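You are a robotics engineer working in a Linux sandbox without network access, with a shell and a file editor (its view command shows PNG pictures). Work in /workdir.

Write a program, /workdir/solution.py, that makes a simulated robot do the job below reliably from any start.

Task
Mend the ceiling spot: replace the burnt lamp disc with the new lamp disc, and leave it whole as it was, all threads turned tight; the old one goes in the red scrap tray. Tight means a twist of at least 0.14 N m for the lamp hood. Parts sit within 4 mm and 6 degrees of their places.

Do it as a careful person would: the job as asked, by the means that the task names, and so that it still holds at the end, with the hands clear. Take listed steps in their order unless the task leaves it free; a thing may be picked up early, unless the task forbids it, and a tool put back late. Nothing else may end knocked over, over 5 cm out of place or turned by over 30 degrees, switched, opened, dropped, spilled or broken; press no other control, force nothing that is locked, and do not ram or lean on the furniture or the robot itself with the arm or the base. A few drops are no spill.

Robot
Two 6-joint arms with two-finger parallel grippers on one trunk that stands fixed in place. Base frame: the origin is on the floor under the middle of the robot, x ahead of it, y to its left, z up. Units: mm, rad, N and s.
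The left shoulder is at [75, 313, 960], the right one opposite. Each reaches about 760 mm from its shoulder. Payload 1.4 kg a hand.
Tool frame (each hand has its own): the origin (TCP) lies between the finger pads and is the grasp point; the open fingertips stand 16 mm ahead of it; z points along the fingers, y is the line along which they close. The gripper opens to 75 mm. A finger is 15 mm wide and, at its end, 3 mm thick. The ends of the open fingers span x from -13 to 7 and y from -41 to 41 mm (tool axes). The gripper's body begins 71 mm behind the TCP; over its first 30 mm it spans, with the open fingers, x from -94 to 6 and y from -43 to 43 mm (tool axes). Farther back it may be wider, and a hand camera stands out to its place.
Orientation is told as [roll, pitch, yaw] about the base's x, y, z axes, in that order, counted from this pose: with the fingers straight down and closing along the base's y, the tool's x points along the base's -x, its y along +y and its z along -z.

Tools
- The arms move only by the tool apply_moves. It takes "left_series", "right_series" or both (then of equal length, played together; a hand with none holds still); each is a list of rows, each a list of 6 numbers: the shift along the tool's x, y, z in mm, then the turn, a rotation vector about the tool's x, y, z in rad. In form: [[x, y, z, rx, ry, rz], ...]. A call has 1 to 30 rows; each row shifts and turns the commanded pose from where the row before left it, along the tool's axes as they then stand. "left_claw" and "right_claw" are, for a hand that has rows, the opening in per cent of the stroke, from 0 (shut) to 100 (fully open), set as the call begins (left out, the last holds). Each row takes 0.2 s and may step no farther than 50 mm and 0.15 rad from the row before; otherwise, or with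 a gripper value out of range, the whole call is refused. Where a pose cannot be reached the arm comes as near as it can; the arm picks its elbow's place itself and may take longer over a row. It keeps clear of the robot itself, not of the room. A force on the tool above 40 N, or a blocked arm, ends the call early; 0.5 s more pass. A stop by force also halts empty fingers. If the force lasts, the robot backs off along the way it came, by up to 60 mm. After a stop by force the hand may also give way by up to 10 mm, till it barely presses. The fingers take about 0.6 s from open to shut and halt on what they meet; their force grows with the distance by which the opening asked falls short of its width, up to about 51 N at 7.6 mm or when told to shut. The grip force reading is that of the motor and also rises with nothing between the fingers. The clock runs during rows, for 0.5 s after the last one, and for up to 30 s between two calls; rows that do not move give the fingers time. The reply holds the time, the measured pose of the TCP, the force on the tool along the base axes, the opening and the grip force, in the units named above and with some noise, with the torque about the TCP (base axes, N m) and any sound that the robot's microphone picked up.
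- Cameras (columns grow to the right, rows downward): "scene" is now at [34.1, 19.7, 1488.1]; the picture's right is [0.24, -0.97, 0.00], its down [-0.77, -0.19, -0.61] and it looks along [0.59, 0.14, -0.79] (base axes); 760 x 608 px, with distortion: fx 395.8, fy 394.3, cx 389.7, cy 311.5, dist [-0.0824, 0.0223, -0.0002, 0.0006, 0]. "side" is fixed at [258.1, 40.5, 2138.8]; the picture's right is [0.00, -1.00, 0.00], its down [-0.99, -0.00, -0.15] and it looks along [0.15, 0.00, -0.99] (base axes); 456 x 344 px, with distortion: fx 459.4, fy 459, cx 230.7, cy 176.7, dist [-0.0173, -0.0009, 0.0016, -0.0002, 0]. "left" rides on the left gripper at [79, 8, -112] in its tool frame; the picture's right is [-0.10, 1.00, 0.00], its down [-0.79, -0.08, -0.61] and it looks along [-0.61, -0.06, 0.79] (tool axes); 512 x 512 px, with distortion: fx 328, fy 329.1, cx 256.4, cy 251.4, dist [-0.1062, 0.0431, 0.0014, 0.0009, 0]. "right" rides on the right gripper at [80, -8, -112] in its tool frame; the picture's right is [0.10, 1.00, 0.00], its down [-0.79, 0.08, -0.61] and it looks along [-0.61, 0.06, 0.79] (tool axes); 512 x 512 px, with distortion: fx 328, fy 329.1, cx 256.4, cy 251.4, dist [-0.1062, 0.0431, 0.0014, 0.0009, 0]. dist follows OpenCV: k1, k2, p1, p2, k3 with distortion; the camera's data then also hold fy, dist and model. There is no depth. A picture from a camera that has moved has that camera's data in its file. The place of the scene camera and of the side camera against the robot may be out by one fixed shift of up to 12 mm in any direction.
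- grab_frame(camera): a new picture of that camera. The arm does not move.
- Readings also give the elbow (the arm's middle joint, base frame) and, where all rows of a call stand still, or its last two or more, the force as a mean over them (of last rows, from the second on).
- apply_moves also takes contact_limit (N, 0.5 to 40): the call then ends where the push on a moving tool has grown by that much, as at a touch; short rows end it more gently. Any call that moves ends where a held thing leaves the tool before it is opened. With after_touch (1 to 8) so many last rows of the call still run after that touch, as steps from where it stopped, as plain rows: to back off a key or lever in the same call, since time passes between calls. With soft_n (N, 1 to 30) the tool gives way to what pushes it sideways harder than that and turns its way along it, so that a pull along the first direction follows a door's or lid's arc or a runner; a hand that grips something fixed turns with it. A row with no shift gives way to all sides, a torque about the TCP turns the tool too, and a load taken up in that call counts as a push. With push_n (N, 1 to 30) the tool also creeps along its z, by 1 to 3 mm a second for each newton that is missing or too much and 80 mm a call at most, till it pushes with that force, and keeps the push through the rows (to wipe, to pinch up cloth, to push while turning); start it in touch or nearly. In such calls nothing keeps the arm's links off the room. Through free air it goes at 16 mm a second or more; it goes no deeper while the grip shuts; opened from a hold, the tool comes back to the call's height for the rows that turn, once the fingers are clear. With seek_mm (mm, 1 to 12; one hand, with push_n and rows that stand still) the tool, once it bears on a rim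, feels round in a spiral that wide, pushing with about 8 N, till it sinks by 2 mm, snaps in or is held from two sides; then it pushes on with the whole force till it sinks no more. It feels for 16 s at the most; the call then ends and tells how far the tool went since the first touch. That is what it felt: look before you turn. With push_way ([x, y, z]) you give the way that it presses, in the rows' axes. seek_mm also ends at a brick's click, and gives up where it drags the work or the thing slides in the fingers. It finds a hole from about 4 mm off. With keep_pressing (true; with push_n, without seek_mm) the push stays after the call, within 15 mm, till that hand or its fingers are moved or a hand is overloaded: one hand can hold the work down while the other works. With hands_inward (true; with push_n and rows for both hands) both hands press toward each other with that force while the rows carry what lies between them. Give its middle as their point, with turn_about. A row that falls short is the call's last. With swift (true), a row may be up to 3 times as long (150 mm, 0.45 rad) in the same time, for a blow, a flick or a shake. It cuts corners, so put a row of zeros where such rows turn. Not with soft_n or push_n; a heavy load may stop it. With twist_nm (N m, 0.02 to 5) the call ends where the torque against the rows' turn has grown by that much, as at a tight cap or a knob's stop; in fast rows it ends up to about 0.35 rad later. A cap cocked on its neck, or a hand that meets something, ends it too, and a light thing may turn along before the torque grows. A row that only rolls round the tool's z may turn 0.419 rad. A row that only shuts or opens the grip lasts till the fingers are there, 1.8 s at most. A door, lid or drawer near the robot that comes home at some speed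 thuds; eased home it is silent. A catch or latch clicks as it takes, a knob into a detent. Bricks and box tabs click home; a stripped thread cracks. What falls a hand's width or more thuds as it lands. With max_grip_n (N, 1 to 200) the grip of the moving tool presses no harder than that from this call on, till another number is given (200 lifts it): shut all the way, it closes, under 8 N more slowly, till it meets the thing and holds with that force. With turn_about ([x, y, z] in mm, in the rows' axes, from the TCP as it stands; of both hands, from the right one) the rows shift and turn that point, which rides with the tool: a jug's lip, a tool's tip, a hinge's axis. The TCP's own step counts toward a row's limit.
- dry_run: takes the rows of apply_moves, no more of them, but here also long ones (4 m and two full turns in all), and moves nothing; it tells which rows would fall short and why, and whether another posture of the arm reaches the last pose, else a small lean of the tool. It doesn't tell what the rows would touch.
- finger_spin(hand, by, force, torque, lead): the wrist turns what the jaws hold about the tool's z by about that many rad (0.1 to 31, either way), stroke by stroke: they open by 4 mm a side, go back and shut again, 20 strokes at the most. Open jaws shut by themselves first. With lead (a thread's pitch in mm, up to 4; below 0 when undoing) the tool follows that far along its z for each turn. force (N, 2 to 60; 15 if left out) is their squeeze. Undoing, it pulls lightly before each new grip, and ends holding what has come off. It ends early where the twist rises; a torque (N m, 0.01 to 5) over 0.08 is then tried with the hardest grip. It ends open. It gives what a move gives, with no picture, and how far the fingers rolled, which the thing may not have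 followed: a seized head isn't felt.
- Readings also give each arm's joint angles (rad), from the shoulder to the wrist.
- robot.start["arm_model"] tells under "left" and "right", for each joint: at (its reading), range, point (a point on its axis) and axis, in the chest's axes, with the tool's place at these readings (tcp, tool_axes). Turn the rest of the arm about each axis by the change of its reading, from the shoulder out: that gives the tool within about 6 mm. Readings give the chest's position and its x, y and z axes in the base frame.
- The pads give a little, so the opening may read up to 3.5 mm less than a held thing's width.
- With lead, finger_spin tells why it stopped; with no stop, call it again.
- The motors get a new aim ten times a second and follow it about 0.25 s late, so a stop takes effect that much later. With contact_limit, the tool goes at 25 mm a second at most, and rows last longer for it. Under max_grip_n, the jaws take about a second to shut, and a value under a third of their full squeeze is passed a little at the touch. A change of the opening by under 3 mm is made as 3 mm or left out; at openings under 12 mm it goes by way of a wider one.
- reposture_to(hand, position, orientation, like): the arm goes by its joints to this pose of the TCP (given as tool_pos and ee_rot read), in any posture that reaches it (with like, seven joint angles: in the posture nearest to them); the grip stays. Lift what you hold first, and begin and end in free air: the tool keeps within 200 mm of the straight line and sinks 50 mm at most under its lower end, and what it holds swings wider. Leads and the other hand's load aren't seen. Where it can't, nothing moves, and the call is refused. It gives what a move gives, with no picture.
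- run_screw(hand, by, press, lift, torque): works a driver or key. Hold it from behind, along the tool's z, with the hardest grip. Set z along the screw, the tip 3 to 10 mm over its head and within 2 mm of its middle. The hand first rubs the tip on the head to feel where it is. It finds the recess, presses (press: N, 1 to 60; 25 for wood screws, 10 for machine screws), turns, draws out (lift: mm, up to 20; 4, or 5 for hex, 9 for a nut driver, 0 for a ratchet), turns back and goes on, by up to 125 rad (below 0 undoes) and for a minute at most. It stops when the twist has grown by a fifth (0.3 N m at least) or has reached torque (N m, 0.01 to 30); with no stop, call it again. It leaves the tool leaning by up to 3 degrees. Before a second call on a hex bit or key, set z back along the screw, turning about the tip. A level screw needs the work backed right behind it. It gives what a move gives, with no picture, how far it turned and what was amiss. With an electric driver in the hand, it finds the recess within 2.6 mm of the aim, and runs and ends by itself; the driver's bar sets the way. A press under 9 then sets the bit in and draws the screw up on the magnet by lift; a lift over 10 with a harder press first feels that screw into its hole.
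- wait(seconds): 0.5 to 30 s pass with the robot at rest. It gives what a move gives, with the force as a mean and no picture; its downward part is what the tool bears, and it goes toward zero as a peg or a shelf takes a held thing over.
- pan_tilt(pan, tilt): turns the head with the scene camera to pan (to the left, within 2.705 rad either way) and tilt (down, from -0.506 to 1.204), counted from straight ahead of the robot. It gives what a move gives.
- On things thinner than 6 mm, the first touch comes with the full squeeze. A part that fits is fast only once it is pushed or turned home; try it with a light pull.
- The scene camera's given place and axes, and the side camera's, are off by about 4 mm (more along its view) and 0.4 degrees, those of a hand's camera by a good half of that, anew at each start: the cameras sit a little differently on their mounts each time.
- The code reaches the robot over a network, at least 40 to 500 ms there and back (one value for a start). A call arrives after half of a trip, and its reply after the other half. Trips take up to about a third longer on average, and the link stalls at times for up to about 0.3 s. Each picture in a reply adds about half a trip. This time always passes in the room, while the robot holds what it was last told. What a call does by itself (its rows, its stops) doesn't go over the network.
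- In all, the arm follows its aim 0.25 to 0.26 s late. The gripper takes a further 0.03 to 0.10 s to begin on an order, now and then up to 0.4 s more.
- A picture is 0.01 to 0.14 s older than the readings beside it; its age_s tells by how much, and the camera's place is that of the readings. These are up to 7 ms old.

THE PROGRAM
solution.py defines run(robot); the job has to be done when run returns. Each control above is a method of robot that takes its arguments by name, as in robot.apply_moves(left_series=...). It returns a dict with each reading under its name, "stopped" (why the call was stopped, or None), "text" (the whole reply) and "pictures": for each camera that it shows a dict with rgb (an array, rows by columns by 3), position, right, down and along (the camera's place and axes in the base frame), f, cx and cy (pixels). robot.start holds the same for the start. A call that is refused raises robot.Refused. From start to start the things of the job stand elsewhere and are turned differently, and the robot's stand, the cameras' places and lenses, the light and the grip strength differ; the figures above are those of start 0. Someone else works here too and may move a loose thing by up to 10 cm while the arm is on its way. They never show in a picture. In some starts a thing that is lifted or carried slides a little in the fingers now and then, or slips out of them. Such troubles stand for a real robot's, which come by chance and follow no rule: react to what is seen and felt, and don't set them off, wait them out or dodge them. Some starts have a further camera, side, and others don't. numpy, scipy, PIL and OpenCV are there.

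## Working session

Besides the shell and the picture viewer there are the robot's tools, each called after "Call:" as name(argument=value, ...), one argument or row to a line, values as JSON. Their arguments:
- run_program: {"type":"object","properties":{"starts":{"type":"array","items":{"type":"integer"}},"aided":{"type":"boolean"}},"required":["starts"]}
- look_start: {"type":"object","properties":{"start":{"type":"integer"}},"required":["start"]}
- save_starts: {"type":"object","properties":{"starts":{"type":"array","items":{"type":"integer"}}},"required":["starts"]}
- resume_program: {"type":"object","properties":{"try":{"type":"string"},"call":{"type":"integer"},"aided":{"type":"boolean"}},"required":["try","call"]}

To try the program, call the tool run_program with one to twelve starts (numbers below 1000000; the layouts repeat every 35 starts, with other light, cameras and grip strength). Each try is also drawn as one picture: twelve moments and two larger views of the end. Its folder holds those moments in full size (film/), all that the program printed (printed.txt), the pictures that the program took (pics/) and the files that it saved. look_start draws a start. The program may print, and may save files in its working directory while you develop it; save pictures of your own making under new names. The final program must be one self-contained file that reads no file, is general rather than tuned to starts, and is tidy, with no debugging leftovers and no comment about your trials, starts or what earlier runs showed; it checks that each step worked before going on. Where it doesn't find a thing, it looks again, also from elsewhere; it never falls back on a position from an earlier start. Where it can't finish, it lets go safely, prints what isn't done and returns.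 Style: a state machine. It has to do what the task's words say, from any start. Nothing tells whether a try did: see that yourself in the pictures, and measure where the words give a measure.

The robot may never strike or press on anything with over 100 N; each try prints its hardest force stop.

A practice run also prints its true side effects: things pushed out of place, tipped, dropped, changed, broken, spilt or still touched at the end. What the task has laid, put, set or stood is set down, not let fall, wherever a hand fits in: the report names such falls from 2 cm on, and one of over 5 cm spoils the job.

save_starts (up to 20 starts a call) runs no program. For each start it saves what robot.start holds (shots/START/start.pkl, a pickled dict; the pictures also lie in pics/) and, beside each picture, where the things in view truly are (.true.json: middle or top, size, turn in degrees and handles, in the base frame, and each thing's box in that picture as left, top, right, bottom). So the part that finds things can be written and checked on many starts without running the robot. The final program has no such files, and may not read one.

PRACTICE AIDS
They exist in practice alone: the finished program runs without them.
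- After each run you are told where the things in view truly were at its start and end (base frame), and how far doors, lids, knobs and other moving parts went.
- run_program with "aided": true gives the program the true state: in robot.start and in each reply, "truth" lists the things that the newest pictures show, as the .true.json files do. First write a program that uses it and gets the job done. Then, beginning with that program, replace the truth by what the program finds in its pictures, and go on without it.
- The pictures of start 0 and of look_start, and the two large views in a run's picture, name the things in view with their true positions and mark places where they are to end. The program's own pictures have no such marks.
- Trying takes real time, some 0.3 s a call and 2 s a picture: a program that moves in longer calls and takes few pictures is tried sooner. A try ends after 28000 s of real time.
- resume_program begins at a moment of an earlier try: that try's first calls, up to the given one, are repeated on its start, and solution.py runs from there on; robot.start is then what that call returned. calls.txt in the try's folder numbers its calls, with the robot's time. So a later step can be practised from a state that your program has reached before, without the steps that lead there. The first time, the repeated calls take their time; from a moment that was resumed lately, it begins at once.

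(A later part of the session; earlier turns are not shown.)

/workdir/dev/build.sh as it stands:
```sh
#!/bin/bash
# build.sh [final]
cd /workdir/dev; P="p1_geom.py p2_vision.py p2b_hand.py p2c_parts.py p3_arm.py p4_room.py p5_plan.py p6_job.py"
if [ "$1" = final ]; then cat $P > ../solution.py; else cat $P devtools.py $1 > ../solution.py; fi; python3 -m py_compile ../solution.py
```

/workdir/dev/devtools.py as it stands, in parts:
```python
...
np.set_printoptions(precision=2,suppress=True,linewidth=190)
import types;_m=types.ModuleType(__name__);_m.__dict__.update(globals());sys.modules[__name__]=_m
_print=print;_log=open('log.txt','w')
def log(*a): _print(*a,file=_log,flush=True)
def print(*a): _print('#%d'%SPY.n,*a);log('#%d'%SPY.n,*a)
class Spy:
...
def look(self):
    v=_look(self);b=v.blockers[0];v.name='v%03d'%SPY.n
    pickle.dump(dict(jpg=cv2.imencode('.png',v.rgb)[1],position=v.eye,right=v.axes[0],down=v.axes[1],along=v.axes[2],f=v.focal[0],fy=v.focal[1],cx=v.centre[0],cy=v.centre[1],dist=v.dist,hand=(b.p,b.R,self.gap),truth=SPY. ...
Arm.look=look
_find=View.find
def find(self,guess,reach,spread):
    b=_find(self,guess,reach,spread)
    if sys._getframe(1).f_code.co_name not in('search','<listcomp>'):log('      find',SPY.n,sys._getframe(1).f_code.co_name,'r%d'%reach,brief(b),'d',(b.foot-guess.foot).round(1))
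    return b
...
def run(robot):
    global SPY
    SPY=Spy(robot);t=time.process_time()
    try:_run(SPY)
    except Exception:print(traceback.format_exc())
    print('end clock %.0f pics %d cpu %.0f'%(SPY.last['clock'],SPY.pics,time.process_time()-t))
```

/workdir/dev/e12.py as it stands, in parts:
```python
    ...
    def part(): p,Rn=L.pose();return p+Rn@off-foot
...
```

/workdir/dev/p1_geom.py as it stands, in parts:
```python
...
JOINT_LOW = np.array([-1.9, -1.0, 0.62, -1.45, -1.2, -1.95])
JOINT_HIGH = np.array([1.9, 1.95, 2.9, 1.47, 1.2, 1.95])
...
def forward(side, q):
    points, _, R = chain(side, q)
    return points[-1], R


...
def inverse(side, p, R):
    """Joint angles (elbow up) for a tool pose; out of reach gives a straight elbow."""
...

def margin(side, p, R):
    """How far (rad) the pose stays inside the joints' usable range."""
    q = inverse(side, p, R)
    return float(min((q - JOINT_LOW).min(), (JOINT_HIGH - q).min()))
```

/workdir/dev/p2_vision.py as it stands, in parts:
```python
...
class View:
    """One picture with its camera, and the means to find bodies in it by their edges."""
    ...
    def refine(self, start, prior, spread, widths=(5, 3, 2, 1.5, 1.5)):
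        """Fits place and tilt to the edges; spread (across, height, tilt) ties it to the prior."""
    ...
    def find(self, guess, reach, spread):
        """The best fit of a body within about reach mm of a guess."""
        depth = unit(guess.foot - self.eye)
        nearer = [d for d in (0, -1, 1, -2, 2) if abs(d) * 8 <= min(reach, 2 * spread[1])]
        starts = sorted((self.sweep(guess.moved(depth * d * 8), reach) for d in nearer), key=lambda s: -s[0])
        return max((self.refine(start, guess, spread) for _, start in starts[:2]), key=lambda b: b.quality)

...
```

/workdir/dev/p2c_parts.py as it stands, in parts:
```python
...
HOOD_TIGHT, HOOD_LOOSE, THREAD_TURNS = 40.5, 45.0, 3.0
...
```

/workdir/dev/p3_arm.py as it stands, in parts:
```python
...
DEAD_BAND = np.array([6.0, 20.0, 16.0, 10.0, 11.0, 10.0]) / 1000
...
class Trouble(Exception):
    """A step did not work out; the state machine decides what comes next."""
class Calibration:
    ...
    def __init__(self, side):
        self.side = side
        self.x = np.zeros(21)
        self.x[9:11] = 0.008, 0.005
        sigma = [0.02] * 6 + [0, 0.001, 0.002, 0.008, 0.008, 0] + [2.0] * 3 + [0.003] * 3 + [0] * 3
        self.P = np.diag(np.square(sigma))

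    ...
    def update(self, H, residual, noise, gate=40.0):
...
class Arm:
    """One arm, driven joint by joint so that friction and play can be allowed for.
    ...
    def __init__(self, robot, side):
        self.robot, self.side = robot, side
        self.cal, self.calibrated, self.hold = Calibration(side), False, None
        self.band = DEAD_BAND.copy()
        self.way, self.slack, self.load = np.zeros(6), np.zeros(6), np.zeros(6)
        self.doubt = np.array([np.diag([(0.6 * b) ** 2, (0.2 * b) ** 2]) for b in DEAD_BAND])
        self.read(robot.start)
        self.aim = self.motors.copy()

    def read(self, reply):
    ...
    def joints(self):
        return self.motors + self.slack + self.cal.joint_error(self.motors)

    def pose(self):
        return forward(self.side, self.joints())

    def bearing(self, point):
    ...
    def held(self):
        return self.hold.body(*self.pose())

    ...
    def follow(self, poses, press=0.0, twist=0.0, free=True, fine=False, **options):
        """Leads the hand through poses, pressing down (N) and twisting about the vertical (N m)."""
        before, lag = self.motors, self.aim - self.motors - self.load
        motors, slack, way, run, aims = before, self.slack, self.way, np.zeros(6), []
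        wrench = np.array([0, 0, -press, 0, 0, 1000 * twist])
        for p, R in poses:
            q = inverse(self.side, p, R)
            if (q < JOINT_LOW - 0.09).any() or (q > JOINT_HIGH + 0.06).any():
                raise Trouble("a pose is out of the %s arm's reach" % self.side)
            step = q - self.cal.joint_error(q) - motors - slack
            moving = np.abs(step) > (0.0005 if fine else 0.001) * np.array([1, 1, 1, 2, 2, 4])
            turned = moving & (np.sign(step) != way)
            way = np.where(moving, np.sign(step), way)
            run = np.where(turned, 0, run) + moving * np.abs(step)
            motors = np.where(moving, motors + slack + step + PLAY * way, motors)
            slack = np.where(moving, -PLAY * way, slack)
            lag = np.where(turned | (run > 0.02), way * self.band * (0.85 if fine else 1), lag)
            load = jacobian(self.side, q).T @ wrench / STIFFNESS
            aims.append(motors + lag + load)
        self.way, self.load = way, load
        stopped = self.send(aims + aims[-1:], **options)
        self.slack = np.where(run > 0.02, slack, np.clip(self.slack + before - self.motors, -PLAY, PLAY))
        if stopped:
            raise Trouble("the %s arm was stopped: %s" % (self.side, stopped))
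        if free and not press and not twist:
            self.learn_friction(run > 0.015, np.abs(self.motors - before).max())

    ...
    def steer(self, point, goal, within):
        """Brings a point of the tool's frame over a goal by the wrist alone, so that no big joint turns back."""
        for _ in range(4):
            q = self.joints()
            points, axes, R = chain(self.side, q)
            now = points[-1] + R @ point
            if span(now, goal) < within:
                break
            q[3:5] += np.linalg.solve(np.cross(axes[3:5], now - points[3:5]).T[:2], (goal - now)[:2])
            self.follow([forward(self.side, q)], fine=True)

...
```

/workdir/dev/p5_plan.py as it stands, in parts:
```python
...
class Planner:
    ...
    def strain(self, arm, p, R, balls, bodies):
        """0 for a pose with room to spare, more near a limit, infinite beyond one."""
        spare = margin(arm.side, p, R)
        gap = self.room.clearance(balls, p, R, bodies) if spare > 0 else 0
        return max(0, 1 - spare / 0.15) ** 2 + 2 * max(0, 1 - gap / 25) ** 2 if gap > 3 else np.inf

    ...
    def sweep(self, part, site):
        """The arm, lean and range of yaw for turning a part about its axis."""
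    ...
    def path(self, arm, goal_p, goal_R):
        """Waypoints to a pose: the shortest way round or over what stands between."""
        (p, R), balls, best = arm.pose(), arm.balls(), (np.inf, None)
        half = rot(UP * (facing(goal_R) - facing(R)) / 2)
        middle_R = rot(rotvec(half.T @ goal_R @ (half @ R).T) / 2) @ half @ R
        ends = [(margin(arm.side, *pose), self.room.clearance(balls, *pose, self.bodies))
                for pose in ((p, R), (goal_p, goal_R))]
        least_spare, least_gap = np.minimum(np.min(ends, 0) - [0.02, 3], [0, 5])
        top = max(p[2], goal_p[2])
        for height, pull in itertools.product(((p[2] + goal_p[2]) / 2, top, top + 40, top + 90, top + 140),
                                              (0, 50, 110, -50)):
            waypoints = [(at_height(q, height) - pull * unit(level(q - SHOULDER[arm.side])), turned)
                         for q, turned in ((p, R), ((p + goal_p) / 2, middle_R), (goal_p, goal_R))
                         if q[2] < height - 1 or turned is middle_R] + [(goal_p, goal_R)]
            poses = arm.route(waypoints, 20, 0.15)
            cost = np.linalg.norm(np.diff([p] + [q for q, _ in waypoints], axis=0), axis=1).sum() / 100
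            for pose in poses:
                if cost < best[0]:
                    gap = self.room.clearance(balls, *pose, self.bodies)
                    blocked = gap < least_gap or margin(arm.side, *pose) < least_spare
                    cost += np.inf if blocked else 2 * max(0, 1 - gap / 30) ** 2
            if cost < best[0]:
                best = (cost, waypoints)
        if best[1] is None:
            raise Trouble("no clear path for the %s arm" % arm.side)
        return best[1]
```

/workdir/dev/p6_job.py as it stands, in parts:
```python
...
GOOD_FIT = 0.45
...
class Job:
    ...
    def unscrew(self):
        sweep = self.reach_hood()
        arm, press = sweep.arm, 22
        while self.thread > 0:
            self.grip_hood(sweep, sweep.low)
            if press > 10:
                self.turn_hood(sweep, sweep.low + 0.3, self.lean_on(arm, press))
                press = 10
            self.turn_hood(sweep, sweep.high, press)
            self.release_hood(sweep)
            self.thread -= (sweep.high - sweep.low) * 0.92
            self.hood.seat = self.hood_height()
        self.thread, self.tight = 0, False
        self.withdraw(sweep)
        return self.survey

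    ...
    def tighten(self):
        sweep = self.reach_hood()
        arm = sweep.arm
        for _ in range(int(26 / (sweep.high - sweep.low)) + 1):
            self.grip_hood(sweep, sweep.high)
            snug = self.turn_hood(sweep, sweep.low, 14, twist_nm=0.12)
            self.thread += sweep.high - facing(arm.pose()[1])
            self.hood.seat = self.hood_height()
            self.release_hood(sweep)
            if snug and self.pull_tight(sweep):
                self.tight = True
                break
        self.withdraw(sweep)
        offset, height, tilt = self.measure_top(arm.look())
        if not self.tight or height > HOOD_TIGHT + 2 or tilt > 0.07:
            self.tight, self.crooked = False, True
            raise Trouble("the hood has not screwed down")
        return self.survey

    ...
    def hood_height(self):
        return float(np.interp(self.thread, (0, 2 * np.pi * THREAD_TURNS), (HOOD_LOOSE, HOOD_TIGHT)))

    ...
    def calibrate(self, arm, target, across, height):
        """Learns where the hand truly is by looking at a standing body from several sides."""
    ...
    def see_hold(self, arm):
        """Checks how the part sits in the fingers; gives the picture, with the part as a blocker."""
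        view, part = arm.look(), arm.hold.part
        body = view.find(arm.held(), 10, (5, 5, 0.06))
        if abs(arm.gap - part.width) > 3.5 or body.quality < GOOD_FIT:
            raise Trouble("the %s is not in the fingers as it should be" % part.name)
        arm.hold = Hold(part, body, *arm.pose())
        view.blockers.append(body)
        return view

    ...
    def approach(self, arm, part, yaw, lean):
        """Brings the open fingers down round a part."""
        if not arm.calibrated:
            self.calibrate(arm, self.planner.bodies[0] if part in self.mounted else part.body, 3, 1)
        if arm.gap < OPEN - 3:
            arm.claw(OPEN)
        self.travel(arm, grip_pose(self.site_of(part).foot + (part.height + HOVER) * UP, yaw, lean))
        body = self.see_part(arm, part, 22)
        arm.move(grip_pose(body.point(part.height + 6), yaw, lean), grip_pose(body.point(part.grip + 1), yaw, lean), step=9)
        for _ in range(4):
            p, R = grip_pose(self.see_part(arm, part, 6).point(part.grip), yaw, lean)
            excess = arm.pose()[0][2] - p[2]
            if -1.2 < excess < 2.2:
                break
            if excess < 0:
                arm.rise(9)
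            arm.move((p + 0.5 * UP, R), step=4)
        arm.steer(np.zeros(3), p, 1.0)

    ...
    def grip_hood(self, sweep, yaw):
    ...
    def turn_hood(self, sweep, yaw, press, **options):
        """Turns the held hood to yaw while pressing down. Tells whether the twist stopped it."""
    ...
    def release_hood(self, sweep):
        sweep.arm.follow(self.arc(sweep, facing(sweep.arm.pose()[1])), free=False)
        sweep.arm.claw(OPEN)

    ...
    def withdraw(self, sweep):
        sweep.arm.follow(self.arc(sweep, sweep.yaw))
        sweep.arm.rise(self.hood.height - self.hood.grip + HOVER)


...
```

```bash
cd /workdir; awk '/^== put_on/{f=1} f' runs/023_start30/log.txt | grep -v 'find_\|tray__' | head -120 | cut -c1-200; echo; grep -h 'calibrate [0-9]\|  carry\|  sweep' runs/023_start{0,2,30}/log.txt | uniq -f3 | cut -c1-220 | head -50
```

```text
== put_on 160 t=303
no pickle Can't pickle <class '<run_path>.Job'>: import of module '<run_path>' failed
  carry 160 (new disc table[296. 277. 741.] base[ 520. -107.  793.])  -> (0.71 right 0.68 1.18 0.40 base[ 520. -107.  793.]) 
    claw 161 (75.00)  -> None gap 75.0
      find 163 see_part r22 B[292.8 273.7 744. ] ax[-0.  -0.1] q0.69 d [-3.4 -3.4  2.5]
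      find 165 see_part r6 B[292.8 275.2 743.7] ax[-0.  0.] q0.50 d [0.1 1.5 2.3]
      find 167 see_part r6 B[292.5 274.8 743.5] ax[-0.1 -0. ] q0.56 d [-0.3 -0.4  2. ]
    steer 167   -> None miss [ 0.67 -0.62 -0.39]
    claw 168 (0)  -> None gap 45.5
      find 169 see_part r5 B[293.9 277.7 742.2] ax[-0.  -0.1] q0.73 d [1.4 3.  0.7]
    T 172 new disc 511 -116 820 y-175 t0
      find 172 see_hold r10 B[ 517.8 -109.3  809.7] ax[-0.4 -0.6] q0.87 d [ 0.5 -0.3 -0.1]
    see_hold 172   ->  [ 3.81  0.39 21.49] [-60.93  -0.68 -79.29] gap 45.5
      find 172 see_base r22 B[ 518.6 -105.2  739.5] ax[-0.1 -0. ] q0.87 d [-1.4  1.4 -2. ]
    T 174 new disc 510 -110 810 y-175 t1
      find 174 see_hold r10 B[ 517.5 -104.8  801.5] ax[ 0.9 -0.2] q0.85 d [-0.2 -0.4  0.5]
    see_hold 174   ->  [ 3.85  0.07 20.9 ] [-61.35  -1.48 -78.96] gap 45.5
      find 174 see_base r6 B[ 519.9 -106.7  741.5] ax[-0.2 -0.1] q0.78 d [ 1.3 -1.5  0. ]
    steer 178   -> None miss [-0.88  0.45  2.57]
    T 179 new disc 512 -111 811 y-175 t1
      find 179 see_hold r10 B[ 518.7 -105.9  802. ] ax[0.5 1. ] q0.87 d [-0.3  0.4 -0.1]
    see_hold 179   ->  [ 3.97  0.55 20.89] [-61.54  -1.44 -78.81] gap 45.5
      find 179 see_base r6 B[ 519.8 -106.3  741.3] ax[-0.3 -0.1] q0.79 d [-0.1  0.4 -0.2]
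    steer 183   -> None miss [0.1  0.61 3.36]
    T 184 new disc 513 -111 811 y-175 t1
      find 184 see_hold r10 B[ 520.  -106.1  802.5] ax[0.1 1. ] q0.90 d [ 0.2 -0.3 -0.1]
    see_hold 184   ->  [ 3.99  0.14 21.03] [-61.51  -1.6  -78.83] gap 45.5
      find 184 see_base r6 B[ 520.1 -106.8  741.5] ax[-0.2 -0.1] q0.83 d [ 0.3 -0.6  0. ]
    steer 188   -> None miss [ 2.01 -0.49  3.57]
  enter 189 (right  58 52 [0. 0. 0.])  -> False foot [ 3.78  0.63 55.85] F[-0.8  0.4  3.7]
    T 192 new disc 513 -109 812 y-173 t4
      find 192 see_hold r10 B[ 520.1 -103.9  804.4] ax[-7.8 -2.5] q0.88 d [0.6 0.3 0.8]
    see_hold 192   ->  [ 2.99  0.21 20.84] [-55.11  -0.84 -83.44] gap 45.3
      find 192 see_base r6 B[ 520.2 -106.2  741.8] ax[-0.3 -0.1] q0.81 d [0.  0.7 0.3]
    steer 196   -> None miss [-0.48  0.04  1.97]
    T 197 new disc 512 -111 810 y-174 t4
      find 197 see_hold r10 B[ 519.4 -106.2  801.6] ax[-8.1 -1.4] q0.88 d [-0.1 -0.  -0.1]
    see_hold 197   ->  [ 3.13  0.24 20.84] [-54.94  -0.51 -83.55] gap 45.3
      find 197 see_base r6 B[ 519.9 -106.3  741.5] ax[-0.3 -0. ] q0.79 d [-0.2 -0.1  0. ]
  enter 198 (right  58 52 [0. 0. 0.])  -> True foot [ 1.79  1.25 53.31] F[0.5 0.3 1.2]
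    claw 199 (75.00)  -> None gap 75.0
    T 201 new disc 515 -111 801 y-173 t0
      find 201 measure_top r8 B[ 518.1 -107.4  793.6] ax[-0.3  0.1] q0.81 d [-1.8 -1.1  0.1]
      find 201 see_base r6 B[ 520.1 -106.6  740.7] ax[-0.2 -0.1] q0.87 d [ 0.1 -0.3 -0.7]
  measure_top 201 ()  -> (2.04 52.82 0.00) 
== survey 201 t=358
== put_on 204 t=363
no pickle Can't pickle <class '<run_path>.Job'>: import of module '<run_path>' failed
  carry 204 (reflector table[ 556. -227.  741.] base[ 520. -107.  805.])  -> (0.00 right 0.26 0.15 0.40 base[ 520. -107.  805.]) 
      find 206 see_part r22 B[ 555.6 -227.8  742.9] ax[-0.1 -0. ] q0.80 d [-0.6 -0.6  1.4]
      find 208 see_part r6 B[ 555.5 -228.1  742.3] ax[-0. -0.] q0.75 d [-0.1 -0.3  0.8]
      find 210 see_part r6 B[ 555.4 -227.5  742.5] ax[-0. -0.] q0.75 d [-0.1  0.6  1. ]
    steer 210   -> None miss [ 0.29 -0.48 -0.26]
    claw 211 (0)  -> None gap 46.0
    T 212 frosted lens 552 -232 767 y-89 t0 | louvre 552 -232 777 y-90 t0
      find 212 see_part r5 B[ 555.3 -228.8  742.2] ax[-0.  0.] q0.73 d [-0.1 -1.3  0.7]
    T 215 reflector 515 -105 835 y-74 t0 | frosted lens 515 -105 849 y-75 t0 | louvre 515 -105 860 y-75 t0
      find 215 see_hold r10 B[ 519.8 -103.   824.9] ax[-0.4 -0.7] q0.83 d [ 2.4  1.4 -0.8]
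    see_hold 215   ->  [ 0.73 -0.21 21.54] [-24.19  -0.59 -97.03] gap 46.0
      find 215 see_base r22 B[ 520.7 -108.1  741.7] ax[-0.2 -0.2] q0.81 d [ 0.6 -1.5  0.2]
    T 217 reflector 517 -112 828 y-75 t0 | frosted lens 516 -112 843 y-75 t0 | louvre 516 -112 853 y-76 t0
      find 217 see_hold r10 B[ 520.5 -108.   817.9] ax[-0.3 -0.8] q0.82 d [-0.8 -0.2  0.2]
    see_hold 217   ->  [ 1.49 -0.07 21.13] [-24.51  -0.79 -96.95] gap 46.0
      find 217 see_base r6 B[ 519.4 -106.4  741.2] ax[-0.2 -0.1] q0.81 d [-1.3  1.7 -0.2]
    steer 219   -> None miss [ 0.29 -0.22  5.92]
    T 220 reflector 516 -110 827 y-75 t1 | frosted lens 515 -110 841 y-75 t1 | louvre 515 -111 852 y-76 t1
      find 220 see_hold r10 B[ 517.  -107.9  818.2] ax[ 2.2 -0.5] q0.83 d [-2.6 -1.2  1.1]
    see_hold 220   ->  [ 3.99 -0.13 19.39] [-26.66  -0.58 -96.38] gap 46.0
      find 220 see_base r6 B[ 519.8 -106.7  741.7] ax[-0.2 -0.1] q0.81 d [ 0.4 -0.3  0.2]
    steer 224   -> None miss [ 0.4  -0.05  4.96]
    T 225 reflector 519 -109 825 y-75 t1 | frosted lens 518 -110 840 y-75 t1 | louvre 518 -110 850 y-75 t1
      find 225 see_hold r10 B[ 522.3 -105.7  815.3] ax[-0.7 -2.1] q0.81 d [ 2.2  1.1 -1.4]
    see_hold 225   ->  [ 2.01  0.01 21.33] [-24.56  -0.95 -96.93] gap 46.0
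      find 225 see_base r6 B[ 519.5 -106.5  741.5] ax[-0.2 -0.1] q0.82 d [-0.4  0.1 -0. ]
    steer 227   -> None miss [ 0.26 -0.16  2.41]
  enter 228 (right  70 64 [0. 0. 0.])  -> False foot [ 3.79  1.51 70.07] F[-1.3  0.2  6.7]
    T 231 reflector 518 -110 829 y-75 t0 | frosted lens 518 -111 843 y-75 t0 | louvre 518 -111 854 y-76 t0
      find 231 see_hold r10 B[ 521.9 -107.3  817.4] ax[-0.9 -0.2] q0.80 d [ 0.5 -0.1  0. ]
    see_hold 231   ->  [ 1.58 -0.22 21.4 ] [-24.62  -0.79 -96.92] gap 46.0
      find 231 see_base r6 B[ 519.4 -107.1  740.6] ax[-0.1 -0.1] q0.81 d [-0.  -0.5 -0.9]
    steer 232   -> None miss [-0.37 -0.19  5.26]
    T 233 reflector 514 -111 826 y-75 t1 | frosted lens 514 -111 841 y-75 t1 | louvre 514 -111 851 y-76 t1
      find 233 see_hold r10 B[ 518.1 -107.2  815.8] ax[ 0.3 -0.4] q0.82 d [-0.8  0.1 -0. ]
    see_hold 233   ->  [ 2.31  0.17 21.26] [-24.71  -0.78 -96.89] gap 46.0
      find 233 see_base r6 B[ 519.8 -106.6  741.3] ax[-0.2 -0.1] q0.82 d [ 0.4  0.5 -0.2]
    steer 237   -> None miss [0.39 0.15 2.72]
    T 238 reflector 517 -110 824 y-75 t0 | frosted lens 516 -110 839 y-76 t0 | louvre 516 -110 849 y-76 t0
      find 238 see_hold r10 B[ 520.8 -106.4  814.3] ax[-0.6 -0.5] q0.82 d [0.7 0.1 0.3]
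    see_hold 238   ->  [ 1.57  0.04 21.1 ] [-24.6   -0.8  -96.92] gap 46.0
      find 238 see_base r6 B[ 519.7 -106.6  741.7] ax[-0.2 -0.1] q0.81 d [-0.1 -0.1  0.2]
    steer 241   -> None miss [-0.25 -0.27  2.09]
  enter 242 (right  70 64 [0. 0. 0.])  -> True foot [ 0.68  0.06 65.01] F[ 0.3 -0.8  0.4]
    claw 243 (75.00)  -> None gap 74.8
    T 245 new disc 516 -110 801 y-174 t0 | reflector 516 -110 816 y-76 t0 | frosted lens 516 -110 830 y-76 t0 | louvre 516 -110 841 y-77 t0
      find 245 measure_top r8 B[ 519.1 -107.4  806.8] ax[0.6 0.2] q0.90 d [-0.6 -0.7  1.4]
      find 245 see_base r6 B[ 520.2 -106.9  741.1] ax[0.2 0.2] q0.82 d [ 0.5 -0.3 -0.4]
  measure_top 245 ()  -> (1.38 65.74 0.00) 
== survey 245 t=414
== put_on 248 t=419
no pickle Can't pickle <class '<run_path>.Job'>: import of module '<run_path>' failed
  carry 248 (hood table[399. -84. 741.] base[ 520. -107.  786.])  -> (0.00 right 0.26 0.57 0.40 base[ 520. -107.  786.]) 
      find 250 see_part r22 B[399.4 -83.4 742.1] ax[ 0.2 -0.1] q0.74 d [0.6 0.9 0.6]
      find 252 see_part r6 B[399.3 -83.5 742.1] ax[ 0.1 -0. ] q0.77 d [-0.1 -0.1  0.6]
    steer 254   -> None miss [ 0.54  0.67 -1.54]
    claw 255 (0)  -> None gap 57.2
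    T 256 hood 395 -87 777 y34 t0
      find 256 see_part r5 B[398.6 -83.  741.9] ax[ 0.2 -0.1] q0.78 d [-0.7  0.5  0.5]
    T 259 hood 513 -113 900 y23 t0
      find 259 see_hold r10 B[ 517.6 -109.1  864.9] ax[ 0.7 -0.1] q0.71 d [-0.4 -0.2 -0. ]
    see_hold 259   ->  [12.83  0.06 52.25] [-26.38   0.22 -96.46] gap 57.2
      find 259 see_base r22 B[ 520.2 -106.6  741.4] ax[0. 0.] q0.76 d [-0.   0.3 -0.1]
    T 261 hood 518 -110 888 y23 t0
      find 261 see_hold r10 B[ 522.4 -106.3  853.3] ax[ 0.  -0.4] q0.68 d [ 0.1 -0.1 -1. ]
    see_hold 261   ->  [13.07 -0.07 53.21] [-26.4    0.38 -96.45] gap 57.2
      find 261 see_base r6 B[ 520.3 -107.1  741.2] ax[-0.1  0. ] q0.78 d [ 0.2 -0.5 -0.3]
    steer 263   -> None miss [ 0.18  0.4  -0.12]
    T 264 hood 517 -110 886 y23 t0
      find 264 see_hold r10 B[ 521.1 -106.5  850.6] ax[0.3 0.2] q0.68 d [0.7 0.1 0.5]
    see_hold 264   ->  [12.29 -0.23 52.85] [-26.02   0.35 -96.56] gap 57.2
      find 264 see_base r6 B[ 519.8 -107.2  741. ] ax[-0.1  0. ] q0.76 d [-0.5 -0.1 -0.5]

  sweep 4 (hood base[482. 116. 780.])  -> (0.50 left 0.26 -0.41 -1.71 0.89) 
  calibrate 22 (left B[481.6 116.5 740. ] ax[0. 0.] q0.00 12 4)  -> None [-11.   9.  -8.  -7. -74. -26.   0.  -0.  -1.   5.   9.   0.] [-0.63 -1.31 -1.26] [482.29 121.19 740.37] band [ 5. 20. 17. 19. 10. 12.]
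  sweep 25 (hood base[482. 121. 781.])  -> (-0.00 left 0.26 -0.40 -1.70 0.90) 
  carry 87 (hood base[478. 120. 785.] None)  -> (0.32 left 0.26 -0.41 -0.49 table[352. 144. 740.]) 
  carry 106 (reflector base[478. 119. 804.] None)  -> (0.31 left 0.26 -0.41 -0.66 table[448.   0. 740.]) 
  carry 128 (burnt dis base[479. 119. 792.] tray[ 555. -147.  744.])  -> (0.89 right 0.55 0.79 0.50 tray[ 555. -147.  744.]) 
  calibrate 142 (right B[478.9 118.9 740.4] ax[0. 0.] q0.00 3 1)  -> None [ -1.  15. -10.  22.  33.  15.   0.   0.  -0.  13.   7.   0.] [-3.1  -1.68 -0.04] [469.03 110.14 739.8 ] band [ 5. 17. 13. 13. 12. 10.]
  carry 149 (burnt dis base[479. 119. 792.] tray[ 555. -147.  744.])  -> (0.39 right 0.55 0.79 0.50 tray[ 555. -147.  744.]) 
  sweep 4 (hood base[432. -10. 780.])  -> (0.50 left 0.26 -0.70 -2.00 0.60) 
  calibrate 22 (left B[432.  -10.2 740. ] ax[0. 0.] q0.00 12 4)  -> None [ 2. 15. -7. -3. 27. -0.  0. -0. -0.  3. 11.  0.] [-2.82 -1.77 -0.75] [436.48 -14.7  742.19] band [ 5. 19. 11. 14. 13. 10.]
  sweep 25 (hood base[436. -15. 783.])  -> (-0.00 left 0.26 -0.70 -2.00 0.60) 
  carry 98 (hood base[434. -18. 787.] None)  -> (0.33 left 0.26 -0.70 -0.73 table[328.  60. 742.]) 
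  carry 119 (reflector base[434. -18. 806.] None)  -> (0.61 left 0.26 -0.70 -0.34 table[328. 204. 742.]) 
  carry 138 (burnt dis base[433. -18. 794.] tray[583.  68. 746.])  -> (0.30 left 0.40 -0.71 -0.42 tray[583.  68. 746.]) 
  carry 161 (new disc table[432. 172. 742.] base[433. -19. 794.])  -> (0.00 left 0.26 -0.33 -0.71 base[433. -19. 794.]) 
  carry 187 (reflector table[329. 200. 742.] base[433. -18. 806.])  -> (0.00 left 0.26 -0.35 -0.71 base[433. -18. 806.]) 
  carry 215 (hood table[327.  61. 742.] base[434. -17. 787.])  -> (0.00 left 0.26 -0.73 -0.70 base[434. -17. 787.]) 
  sweep 304 (hood base[433. -17. 787.])  -> (-0.00 left 0.26 -0.70 -2.00 0.60) 
  sweep 318 (hood base[433. -18. 787.])  -> (-0.00 left 0.26 -0.71 -2.01 0.59) 
  sweep 350 (hood base[432. -17. 787.])  -> (-0.00 left 0.26 -0.71 -2.01 0.59) 
  sweep 368 (hood base[432. -17. 787.])  -> (-0.00 left 0.26 -0.70 -2.00 0.60) 
  sweep 383 (hood base[432. -16. 787.])  -> (-0.00 left 0.26 -0.70 -2.00 0.60) 
  sweep 506 (hood base[432. -15. 787.])  -> (-0.00 left 0.26 -0.70 -2.00 0.60) 
  sweep 4 (hood base[ 518. -104.  780.])  -> (0.50 right 0.26 0.40 -0.90 1.70) 
  calibrate 22 (right B[ 518.4 -103.6  740. ] ax[0. 0.] q0.00 12 4)  -> None [ -3.  11. -18.  -7. -11.  53.   0.   0.  -0.   4.  13.   0.] [ 0.4   1.65 -2.18] [ 521.53 -103.71  741.48] band [ 5. 20. 10. 10. 13. 12.]
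  sweep 25 (hood base[ 522. -104.  782.])  -> (0.03 right 0.26 0.40 -0.90 1.70) 
  carry 90 (hood base[ 520. -107.  786.] None)  -> (0.37 right 0.26 0.40 0.57 table[400. -84. 741.]) 
  carry 113 (reflector base[ 520. -108.  805.] None)  -> (0.32 right 0.26 0.40 0.14 table[ 556. -228.  741.]) 
  carry 134 (burnt dis base[ 520. -107.  793.] tray[384.  73. 745.])  -> (0.43 right 0.26 0.40 0.26 tray[384.  73. 745.]) 
  carry 160 (new disc table[296. 277. 741.] base[ 520. -107.  793.])  -> (0.71 right 0.68 1.18 0.40 base[ 520. -107.  793.]) 
  carry 204 (reflector table[ 556. -227.  741.] base[ 520. -107.  805.])  -> (0.00 right 0.26 0.15 0.40 base[ 520. -107.  805.]) 
  carry 248 (hood table[399. -84. 741.] base[ 520. -107.  786.])  -> (0.00 right 0.26 0.57 0.40 base[ 520. -107.  786.]) 
  sweep 287 (hood base[ 519. -106.  786.])  -> (-0.00 right 0.26 0.40 -0.90 1.70) 
  sweep 305 (hood base[ 520. -107.  786.])  -> (0.00 right 0.26 0.40 -0.90 1.70) 
  sweep 369 (hood base[ 521. -107.  786.])  -> (0.01 right 0.26 0.40 -0.90 1.70) 
  sweep 409 (hood base[ 521. -106.  786.])  -> (0.00 right 0.26 0.40 -0.90 1.70) 
  sweep 425 (hood base[ 520. -107.  786.])  -> (0.00 right 0.26 0.40 -0.90 1.70) 
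  sweep 445 (hood base[ 520. -107.  786.])  -> (-0.00 right 0.26 0.40 -0.90 1.70) 
  sweep 460 (hood base[ 520. -106.  786.])  -> (0.00 right 0.26 0.40 -0.90 1.70) 
  sweep 478 (hood base[ 519. -106.  786.])  -> (-0.00 right 0.26 0.40 -0.90 1.70) 
  sweep 515 (hood base[ 520. -106.  786.])  -> (0.00 right 0.26 0.40 -0.90 1.70) 
```

```bash
cd /workdir; awk '/^== take_off/{f++} f>=3' runs/023_start0/log.txt | grep -v 'find_\|tray__init__ 1[0-7]' | cut -c1-200 | (head -45; echo ...; tail -22)
```

```text
== take_off 128 t=242
no pickle Can't pickle <class '<run_path>.Job'>: import of module '<run_path>' failed
  carry 128 (burnt dis base[479. 119. 792.] tray[ 555. -147.  744.])  -> (0.89 right 0.55 0.79 0.50 tray[ 555. -147.  744.]) 
      find 130 calibrate r45 B[464.6 125.6 748.4] ax[-0.8 -5. ] q0.71 d [-14.2   6.7   8. ]
      find 132 calibrate r20 B[470.6 115.4 741. ] ax[-1.1 -2.1] q0.68 d [-3.2  1.2  0.9]
      find 134 calibrate r20 B[473.8 110.8 740.2] ax[-1. -1.] q0.78 d [ 1.  -2.4  0.2]
      find 136 calibrate r20 B[469.3 112.9 740.7] ax[-0.3 -0.8] q0.77 d [-1.3  2.1  0.8]
      find 138 calibrate r20 B[468.1 108.5 739.9] ax[-0.2 -0. ] q0.75 d [-1.3 -1.7  0.1]
      find 140 calibrate r20 B[469.7 108.3 738.3] ax[ 0.2 -0.3] q0.70 d [ 1.1 -1.4 -1.6]
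      find 142 calibrate r20 B[471.2 109.9 739.7] ax[-1.  -0.8] q0.80 d [ 2.2 -0.2  0. ]
  calibrate 142 (right B[478.9 118.9 740.4] ax[0. 0.] q0.00 3 1)  -> None [ -1.  15. -10.  22.  33.  15.   0.   0.  -0.  13.   7.   0.] [-3.1  -1.68 -0.04] [469.03 110.14 739.8 ] band [ 5. 17. 13. 13.
      find 144 see_base r22 B[472.4 111.6 735.8] ax[ 0.2 -0.2] q0.38 d [-6.4 -7.3 -4.5]
#144 Trouble in take_off: the spot is not where it was
== recover 144 t=267
no pickle Can't pickle <class '<run_path>.Job'>: import of module '<run_path>' failed
    claw 145 (75.00)  -> None gap 74.9
== survey 146 t=270
== take_off 149 t=274
no pickle Can't pickle <class '<run_path>.Job'>: import of module '<run_path>' failed
  carry 149 (burnt dis base[479. 119. 792.] tray[ 555. -147.  744.])  -> (0.39 right 0.55 0.79 0.50 tray[ 555. -147.  744.]) 
      find 151 see_base r22 B[473.9 111.7 735.8] ax[-0. -0.] q0.31 d [-4.9 -7.2 -4.5]
#151 Trouble in take_off: the spot is not where it was
== recover 151 t=280
no pickle Can't pickle <class '<run_path>.Job'>: import of module '<run_path>' failed
    claw 152 (75.00)  -> None gap 74.9
== survey 153 t=283
== take_off 156 t=288
no pickle Can't pickle <class '<run_path>.Job'>: import of module '<run_path>' failed
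  carry 156 (burnt dis base[479. 119. 792.] tray[ 555. -147.  744.])  -> (0.39 right 0.55 0.79 0.50 tray[ 555. -147.  744.]) 
      find 158 see_base r22 B[472.2 110.2 737.6] ax[ 0.  -0.1] q0.26 d [-6.7 -8.7 -2.7]
#158 Trouble in take_off: the spot is not where it was
== recover 158 t=293
no pickle Can't pickle <class '<run_path>.Job'>: import of module '<run_path>' failed
    claw 159 (75.00)  -> None gap 74.9
== survey 160 t=296
== take_off 163 t=301
no pickle Can't pickle <class '<run_path>.Job'>: import of module '<run_path>' failed
  carry 163 (burnt dis base[479. 119. 792.] tray[ 555. -147.  744.])  -> (0.39 right 0.55 0.79 0.50 tray[ 555. -147.  744.]) 
      find 165 see_base r22 B[471.1 111.5 738.6] ax[-0.  0.] q0.42 d [-7.8 -7.4 -1.8]
#165 Trouble in take_off: the spot is not where it was
== recover 165 t=307
no pickle Can't pickle <class '<run_path>.Job'>: import of module '<run_path>' failed
    claw 166 (75.00)  -> None gap 74.9
== survey 167 t=310
== take_off 170 t=314
...
```

```bash
cd /workdir; for s in 0 2 30; do grep -h 'lean_on\|turn_hood' runs/023_start$s/log.txt | head -7 | cut -c1-120; grep -h 'T [0-9]* base' runs/023_start$s/log.txt | sed -n 2,3p | cut -c1-160;  done; grep tray__ runs/023_start0/log.txt | tail -2; for s in 1 2; do grep -h '  enter\|measure_top [0-9]\|touch_down' runs/023_start$s/log.txt | cut -c1-150; done
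```

```text
  lean_on 33 (left 22)  -> 22 [-1.14 -0.2  13.26]
  turn_hood 34   -> False yaw -1.43/-1.40 press 22 F[ 1.8 -0.6 20.6] T-0.23
  turn_hood 35   -> False yaw 0.87/0.90 press 10 F[-1.4  1.3 10.8] T-0.08
  turn_hood 44   -> False yaw 0.89/0.90 press 10 F[-2.1  2.2  9.3] T-0.05
  turn_hood 50   -> False yaw 0.88/0.90 press 10 F[-1.   0.3 11. ] T-0.08
  turn_hood 56   -> False yaw 0.88/0.90 press 10 F[-3.1  1.8  9.8] T-0.02
  turn_hood 62   -> False yaw 0.88/0.90 press 10 F[-0.7  0.6  9.1] T-0.06
    T 39 base 475 112 769 y38 t0 | frosted lens 475 113 830 y37 t0 | louvre 475 113 841 y37 t0 | hood 475 112 818 y174 t0
    T 54 base 474 112 769 y38 t0 | louvre 473 113 841 y38 t0 | hood 474 112 819 y113 t0
  lean_on 39 (left 22)  -> 22 [-0.41 -0.21 13.63]
  turn_hood 40   -> False yaw -1.72/-1.70 press 22 F[ 0.3 -1.4 20.7] T-0.24
  turn_hood 41   -> False yaw 0.58/0.60 press 10 F[-1.1 -0.1 10.1] T-0.10
  turn_hood 49   -> False yaw 0.59/0.60 press 10 F[-3.3  3.5  9.8] T-0.02
  turn_hood 56   -> False yaw 0.59/0.60 press 10 F[-2.4  2.6  9.9] T-0.05
  turn_hood 62   -> False yaw 0.59/0.60 press 10 F[-2.7  2.3  9.9] T-0.07
  turn_hood 70   -> False yaw 0.59/0.60 press 10 F[-1.8  2.7  9.5] T-0.03
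    T 45 base 436 -12 769 y-46 t0 | frosted lens 436 -11 830 y-46 t0 | louvre 436 -11 841 y-46 t0 | hood 436 -12 818 y90 t0
    T 53 base 435 -12 769 y-46 t0 | frosted lens 436 -12 830 y-46 t0 | louvre 436 -12 841 y-46 t0 | hood 435 -12 818 y-121 t0
  lean_on 36 (right 22)  -> 22 [-3.1  -1.65 13.35]
  turn_hood 37   -> False yaw -0.63/-0.60 press 22 F[-2.  -0.2 18. ] T-0.26
  turn_hood 38   -> False yaw 1.68/1.70 press 10 F[-1.6 -1.6 10.9] T-0.07
  turn_hood 45   -> False yaw 1.69/1.70 press 10 F[-5.5 -1.9 10. ] T-0.05
  turn_hood 51   -> False yaw 1.69/1.70 press 10 F[-3.3 -0.1 10. ] T-0.06
  turn_hood 57   -> False yaw 1.68/1.70 press 10 F[ 0.2 -0.6 12.2] T-0.02
  turn_hood 65   -> False yaw 1.69/1.70 press 10 F[-3.7 -0.9 10. ] T-0.06
    T 42 base 517 -111 769 y-75 t0 | frosted lens 517 -111 830 y-75 t0 | louvre 517 -111 841 y-75 t0 | hood 517 -111 818 y62 t0
    T 61 base 516 -111 769 y-75 t0 | frosted lens 515 -111 830 y-75 t0 | louvre 515 -111 841 y-75 t0 | hood 516 -111 819 y149 t0
      tray__init__ 177   -> None B[ 555.  -146.7  740.4] ax[0. 0.] q1.00 yaw -45
      tray__init__ 189   -> None B[ 538.1 -153.7  740.4] ax[0. 0.] q0.86 yaw -49
  touch_down 110   -> None [ 2.37 -0.42 -0.23] F[-0.4 -0.2  4.3]
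  touch_down 130   -> None [ 0.05 -0.96  1.66] F[ 0.  -0.9  3.7]
  touch_down 151   -> None [ 2.36 -2.31  3.21] F[0.3 0.5 0.8]
  enter 181 (left  58 52 [0. 0. 0.])  -> False foot [ 0.91 -1.18 56.46] F[-0.4  1.3  2.9]
  enter 199 (left  58 52 [0. 0. 0.])  -> True foot [ 1.36 -0.22 52.93] F[0.2 1.  0.8]
  measure_top 202 ()  -> (0.07 52.44 0.00) 
  enter 231 (left  70 64 [0. 0. 0.])  -> False foot [ 2.09 -1.17 71.43] F[1.1 0.4 8.9]
  enter 237 (left  70 64 [0. 0. 0.])  -> False foot [ 0.58 -0.97 70.32] F[-0.5  0.2  5.6]
  enter 245 (left  70 64 [-1.2  0.   0. ])  -> True foot [-0.61 -0.14 65.84] F[-0.9  0.9  2.8]
  measure_top 248 ()  -> (0.78 63.34 0.01) 
  enter 272 (left  109 62 [0. 0. 0.])  -> True foot [-0.91  0.43 63.32] F[-0.1  0.   0.7]
  enter 282 (left  52 45.00 [0. 0. 0.])  -> True foot [-0.73  0.33 45.63] F[-0.1 -0.5  3.8]
  measure_top 285 ()  -> (0.09 44.27 0.00) 
  touch_down 114   -> None [0.19 1.25 0.19] F[0.2 1.4 4.6]
  touch_down 133   -> None [ 1.94 -0.9  -0.42] F[-0.3  1.2  5.4]
  touch_down 155   -> None [ 1.62 -1.56 -3.26] F[ 1.  -0.1  4.4]
  enter 181 (left  58 52 [0. 0. 0.])  -> True foot [ 0.92 -0.58 52.21] F[-1.6  0.6  1.7]
  measure_top 184 ()  -> (0.83 52.48 0.01) 
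  enter 209 (left  70 64 [0. 0. 0.])  -> True foot [-0.09 -1.05 64.81] F[ 0.1 -0.2  3.5]
  measure_top 212 ()  -> (1.99 65.05 0.01) 
  enter 237 (left  109 62 [0. 0. 0.])  -> True foot [-0.2   0.37 60.39] F[ 0.3 -0.3  0.3]
  enter 250 (left  52 45.00 [0. 0. 0.])  -> False foot [ 0.76 -0.74 48.03] F[0.2 0.3 0.1]
  enter 268 (left  109 62 [0. 0. 0.])  -> False foot [ 1.54 -2.65 66.26] F[ 2.3 -2.8  0. ]
  enter 285 (left  109 62 [-1.2  0.   0. ])  -> True foot [-1.71 -1.13 59.95] F[-0.7  0.4 -0.6]
  enter 298 (left  52 45.00 [-1.2  0.   0. ])  -> True foot [ 0.5  -0.28 45.64] F[ 1.8 -0.5  0.3]
  measure_top 301 ()  -> (0.22 44.26 0.00) 
```

```bash
cd /workdir; tail -42 runs/020_start1/printed.txt | cut -c1-130; grep -h -B1 -A8 'lean_on' runs/023_start0/log.txt | head -20 | cut -c1-150
```

```text
s4 T 0.04 lag 0.091 Fz 14 base [341.0, 126.0] -79.0 hood -125.0 314.0 [782.0, 856.0] 0
   T 0.02 lag 0.237 Fz 13 base [341.0, 126.0] -79.0 hood 162.0 241.0 [782.0, 855.0] 0
   T 0.08 lag 0.222 Fz 13 base [341.0, 126.0] -79.0 hood 87.0 166.0 [782.0, 855.0] 0
s5 T 0.04 lag 0.102 Fz 12 base [342.0, 126.0] -79.0 hood 85.0 164.0 [782.0, 855.0] 0
   T 0.05 lag 0.238 Fz 12 base [341.0, 126.0] -79.0 hood 11.0 90.0 [782.0, 855.0] 0
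   T 0.03 lag 0.228 Fz 13 base [342.0, 126.0] -79.0 hood -63.0 16.0 [781.0, 854.0] 0
s6 T 0.05 lag 0.203 Fz 12 base [342.0, 126.0] -79.0 hood -64.0 15.0 [781.0, 855.0] 0
   T 0.03 lag 0.254 Fz 10 base [342.0, 126.0] -79.0 hood -138.0 301.0 [781.0, 854.0] 0
   T 0.05 lag 0.166 Fz 14 base [342.0, 126.0] -79.0 hood 147.0 226.0 [781.0, 854.0] 0
s7 T 0.01 lag 0.142 Fz 13 base [343.0, 125.0] -79.0 hood 146.0 225.0 [781.0, 854.0] 0
   T 0.30 lag 0.530 Fz 12 base [342.0, 126.0] -121.0 hood 74.0 195.0 [780.0, 853.0] 0
saved 88 [338.61 127.18 740.  ]
p5 T 0.09 lag 0.192 Fz 5 base [341.0, 125.0] -126.0 hood 69.0 195.0 [780.0, 854.0] 0
p5 T 0.11 lag 0.181 Fz 5 base [340.0, 125.0] -129.0 hood 66.0 195.0 [780.0, 854.0] 0
p5 T 0.11 lag 0.143 Fz 4 base [340.0, 125.0] -131.0 hood 64.0 195.0 [780.0, 854.0] 0
p5 T 0.08 lag 0.205 Fz 5 base [339.0, 126.0] -133.0 hood 62.0 195.0 [780.0, 854.0] 0
p5 T 0.12 lag 0.199 Fz 5 base [340.0, 127.0] -135.0 hood 60.0 195.0 [780.0, 854.0] 0
p10 T 0.21 lag 0.222 Fz 10 base [340.0, 127.0] -137.0 hood 58.0 195.0 [780.0, 854.0] 0
p10 T 0.10 lag 0.138 Fz 12 base [341.0, 127.0] -140.0 hood 55.0 195.0 [780.0, 854.0] 0
p10 T 0.28 lag 0.251 Fz 10 base [342.0, 128.0] -142.0 hood 54.0 196.0 [780.0, 854.0] 0
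p10 T 0.21 lag 0.295 Fz 9 base [342.0, 128.0] -144.0 hood 51.0 195.0 [780.0, 853.0] 0
p10 T 0.22 lag 0.254 Fz 7 base [342.0, 127.0] -146.0 hood 49.0 195.0 [780.0, 853.0] 0
p15 T 0.19 lag 0.222 Fz 5 base [342.0, 127.0] -149.0 hood 46.0 195.0 [780.0, 853.0] 0
p15 T 0.13 lag 0.192 Fz 4 base [342.0, 127.0] -151.0 hood 44.0 195.0 [780.0, 853.0] 0
p15 T 0.16 lag 0.200 Fz 12 base [341.0, 126.0] -154.0 hood 41.0 195.0 [780.0, 854.0] 0
p15 T 0.23 lag 0.310 Fz 15 base [340.0, 127.0] -155.0 hood 40.0 195.0 [780.0, 853.0] 0
p15 T 0.11 lag 0.238 Fz 13 base [338.0, 127.0] -158.0 hood 37.0 195.0 [780.0, 854.0] 0
p20 T 0.26 lag 0.373 Fz 10 base [338.0, 127.0] -159.0 hood 36.0 195.0 [780.0, 853.0] 0
p20 T 0.25 lag 0.382 Fz 9 base [339.0, 128.0] -161.0 hood 34.0 195.0 [780.0, 853.0] 0
p20 T 0.28 lag 0.385 Fz 10 base [339.0, 128.0] -164.0 hood 31.0 195.0 [780.0, 853.0] 0
p20 T 0.26 lag 0.327 Fz 8 base [339.0, 128.0] -166.0 hood 29.0 195.0 [780.0, 853.0] 0
p20 T 0.23 lag 0.308 Fz 9 base [339.0, 128.0] -169.0 hood 26.0 195.0 [780.0, 854.0] 0
p25 T 0.36 lag 0.428 Fz 14 base [340.0, 128.0] -170.0 hood 25.0 195.0 [780.0, 853.0] 0
p25 T 0.32 lag 0.414 Fz 12 base [340.0, 128.0] -172.0 hood 23.0 195.0 [780.0, 853.0] 0
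p25 T 0.24 lag 0.375 Fz 11 base [341.0, 128.0] -175.0 hood 20.0 195.0 [780.0, 853.0] 0
p25 T 0.25 lag 0.375 Fz 10 base [342.0, 127.0] -178.0 hood 18.0 196.0 [780.0, 853.0] 0
p25 T 0.18 lag 0.299 Fz 7 base [341.0, 128.0] -180.0 hood 15.0 195.0 [780.0, 853.0] 0
p30 T 0.32 lag 0.391 Fz 26 base [341.0, 128.0] 179.0 hood 14.0 195.0 [780.0, 853.0] 0
p30 T 0.47 lag 0.610 Fz 25 base [341.0, 128.0] 178.0 hood 13.0 195.0 [780.0, 853.0] 0
p30 T 0.42 lag 0.538 Fz 21 base [340.0, 129.0] 176.0 hood 11.0 195.0 [780.0, 853.0] 0
p30 T 0.40 lag 0.544 Fz 18 base [340.0, 129.0] 173.0 hood 8.0 195.0 [780.0, 853.0] 0
p30 T 0.39 lag 0.434 Fz 17 base [340.0, 130.0] 171.0 hood 6.0 195.0 [780.0, 853.0] 0
    claw 32 (0)  -> None gap 56.9
  lean_on 33 (left 22)  -> 22 [-1.14 -0.2  13.26]
  turn_hood 34   -> False yaw -1.43/-1.40 press 22 F[ 1.8 -0.6 20.6] T-0.23
  turn_hood 35   -> False yaw 0.87/0.90 press 10 F[-1.4  1.3 10.8] T-0.08
    claw 37 (75.00)  -> None gap 74.9
    T 39 base 475 112 769 y38 t0 | frosted lens 475 113 830 y37 t0 | louvre 475 113 841 y37 t0 | hood 475 112 818 y174 t0
      find 39 see_base r7 B[480.1 119.1 740.8] ax[ 0.  -0.2] q0.74 d [-1.1 -1.7  0.4]
    steer 42   -> None miss [ 0.28 -0.1  -0.02]
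    claw 43 (0)  -> None gap 57.2
  turn_hood 44   -> False yaw 0.89/0.90 press 10 F[-2.1  2.2  9.3] T-0.05
```

```bash
cd /workdir/dev; python3 - <<'E'
s=open('devtools.py').read()
s=s.replace("import types;_m=types.ModuleType(__name__);_m.__dict__.update(globals());sys.modules[__name__]=_m\n","import types\n")
s=s.replace("    SPY=Spy(robot);t=","    _m=types.ModuleType(__name__);_m.__dict__.update(globals());sys.modules[__name__]=_m\n    SPY=Spy(robot);t=")
s=s.replace("def print(*a): _print('#%d'%SPY.n,*a);log('#%d'%SPY.n,*a)","SAID=[]\ndef print(*a): SAID.append('#%d %s'%(SPY.n,' '.join(map(str,a))));log('#%d'%SPY.n,*a)")
s=s.replace("time.process_time()-t))\n","time.process_time()-t))\n    pickle.dump(SENDS,open('sends.pkl','wb'))\n    for l in SAID if len(SAID)<7 else SAID[:3]+['... %d more'%(len(SAID)-6)]+SAID[-3:]:_print(l[-700:] if 'Traceback' in l else l[:130])\n")
s=s.replace("_find=View.find",'''SENDS=[];_send=Arm.send
def send(self,aims,**k):
    a0,m0=self.aim.copy(),self.motors.copy();r=_send(self,aims,**k)
    SENDS.append(dict(n=SPY.n,side=self.side,a0=a0,m0=m0,aims=np.array(aims),m1=self.motors.copy(),load=self.load.copy(),band=self.band.copy(),way=self.way.copy(),stop=r,by=[sys._getframe(i).f_code.co_name for i in (1,2,3,4)],F=self.force,T=self.torque));return r
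Arm.send=send
_find=View.find''')
open('devtools.py','w').write(s)

s=open('p3_arm.py').read()
s=s.replace("sigma = [0.02] * 6 + [0,","sigma = [0.012] * 3 + [0.035] * 3 + [0,")
s=s.replace('''        self.band = DEAD_BAND.copy()
''','''        self.band, self.shift = DEAD_BAND.copy(), np.zeros(3)
''')
s=s.replace('''        return forward(self.side, self.joints())
''','''        p, R = forward(self.side, self.joints())
        return p + self.shift, R

    def margin(self, p, R):
        """How far (rad) a pose stays inside the joints' usable range."""
        q = inverse(self.side, p - self.shift, R)
        return float(min((q - JOINT_LOW).min(), (JOINT_HIGH - q).min()))
''')
s=s.replace("q = inverse(self.side, p, R)\n            if (q <","q = inverse(self.side, p - self.shift, R)\n            if (q <")
s=s.replace('''            now = points[-1] + R @ point
''','''            points += self.shift
            now = points[-1] + R @ point
''')
s=s.replace("self.follow([forward(self.side, q)], fine=True)","p, R = forward(self.side, q)\n            self.follow([(p + self.shift, R)], fine=True)")
open('p3_arm.py','w').write(s)
s=open('p1_geom.py').read()
s=s[:s.index("def margin(")].rstrip()+"\n\n\n";open('p1_geom.py','w').write(s)
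s=open('p5_plan.py').read()
s=s.replace("margin(arm.side, p, R)","arm.margin(p, R)").replace("margin(arm.side, *pose)","arm.margin(*pose)");open('p5_plan.py','w').write(s)
s=open('p2_vision.py').read()
s=s.replace("if abs(d) * 8 <= min(reach, 2 * spread[1])]","if abs(d) * 8 <= reach]");open('p2_vision.py','w').write(s)
s=open('p6_job.py').read()
s=s.replace('''            self.calibrate(arm, self.planner.bodies[0] if part in self.mounted else part.body, 3, 1)
''','''            target = self.planner.bodies[0] if part in self.mounted else part.body
            self.calibrate(arm, target, 8, 3)
            arm.shift = target.foot - arm.cal.x[18:]
''')
s=s.replace('''        body = view.find(arm.held(), 10, (5, 5, 0.06))
        if abs(arm.gap - part.width) > 3.5 or body.quality < GOOD_FIT:
            raise Trouble("the %s is not in the fingers as it should be" % part.name)
''','''        before = arm.held()
        body = view.find(before, 10, (5, 5, 0.06))
        if abs(arm.gap - part.width) > 3.5 or body.quality < GOOD_FIT:
            raise Trouble("the %s is not in the fingers as it should be" % part.name)
        still = view.refine(before, before, (0.3, 0.6, 0.005), (2, 1.5, 1.5))
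        if still.quality > body.quality - 0.06:
            body = still
''')
i=s.index("        for _ in range(int(26 /");j=s.index("        self.withdraw(sweep)\n        offset")
s=s[:i]+'''        while not self.tight and self.thread < 2 * np.pi * (THREAD_TURNS + 1):
            self.grip_hood(sweep, sweep.high)
            yaw = sweep.high
            while yaw > sweep.low and not self.tight:
                free_run = 2 * np.pi * (THREAD_TURNS - 0.2) - self.thread
                turn = min(max(free_run, 0.1), yaw - sweep.low + 1e-9)
                self.turn_hood(sweep, yaw - turn, 10 if free_run > 0.1 else 26)
                yaw, self.thread = yaw - turn, self.thread + turn
                self.hood.seat = self.hood_height()
                if free_run < 0.1:
                    arm.look()
                self.tight = self.thread > 2 * np.pi * (THREAD_TURNS + 0.1)
            self.release_hood(sweep)
'''+s[j:]
open('p6_job.py','w').write(s)
E
./build.sh
```

```text
(no output)
```

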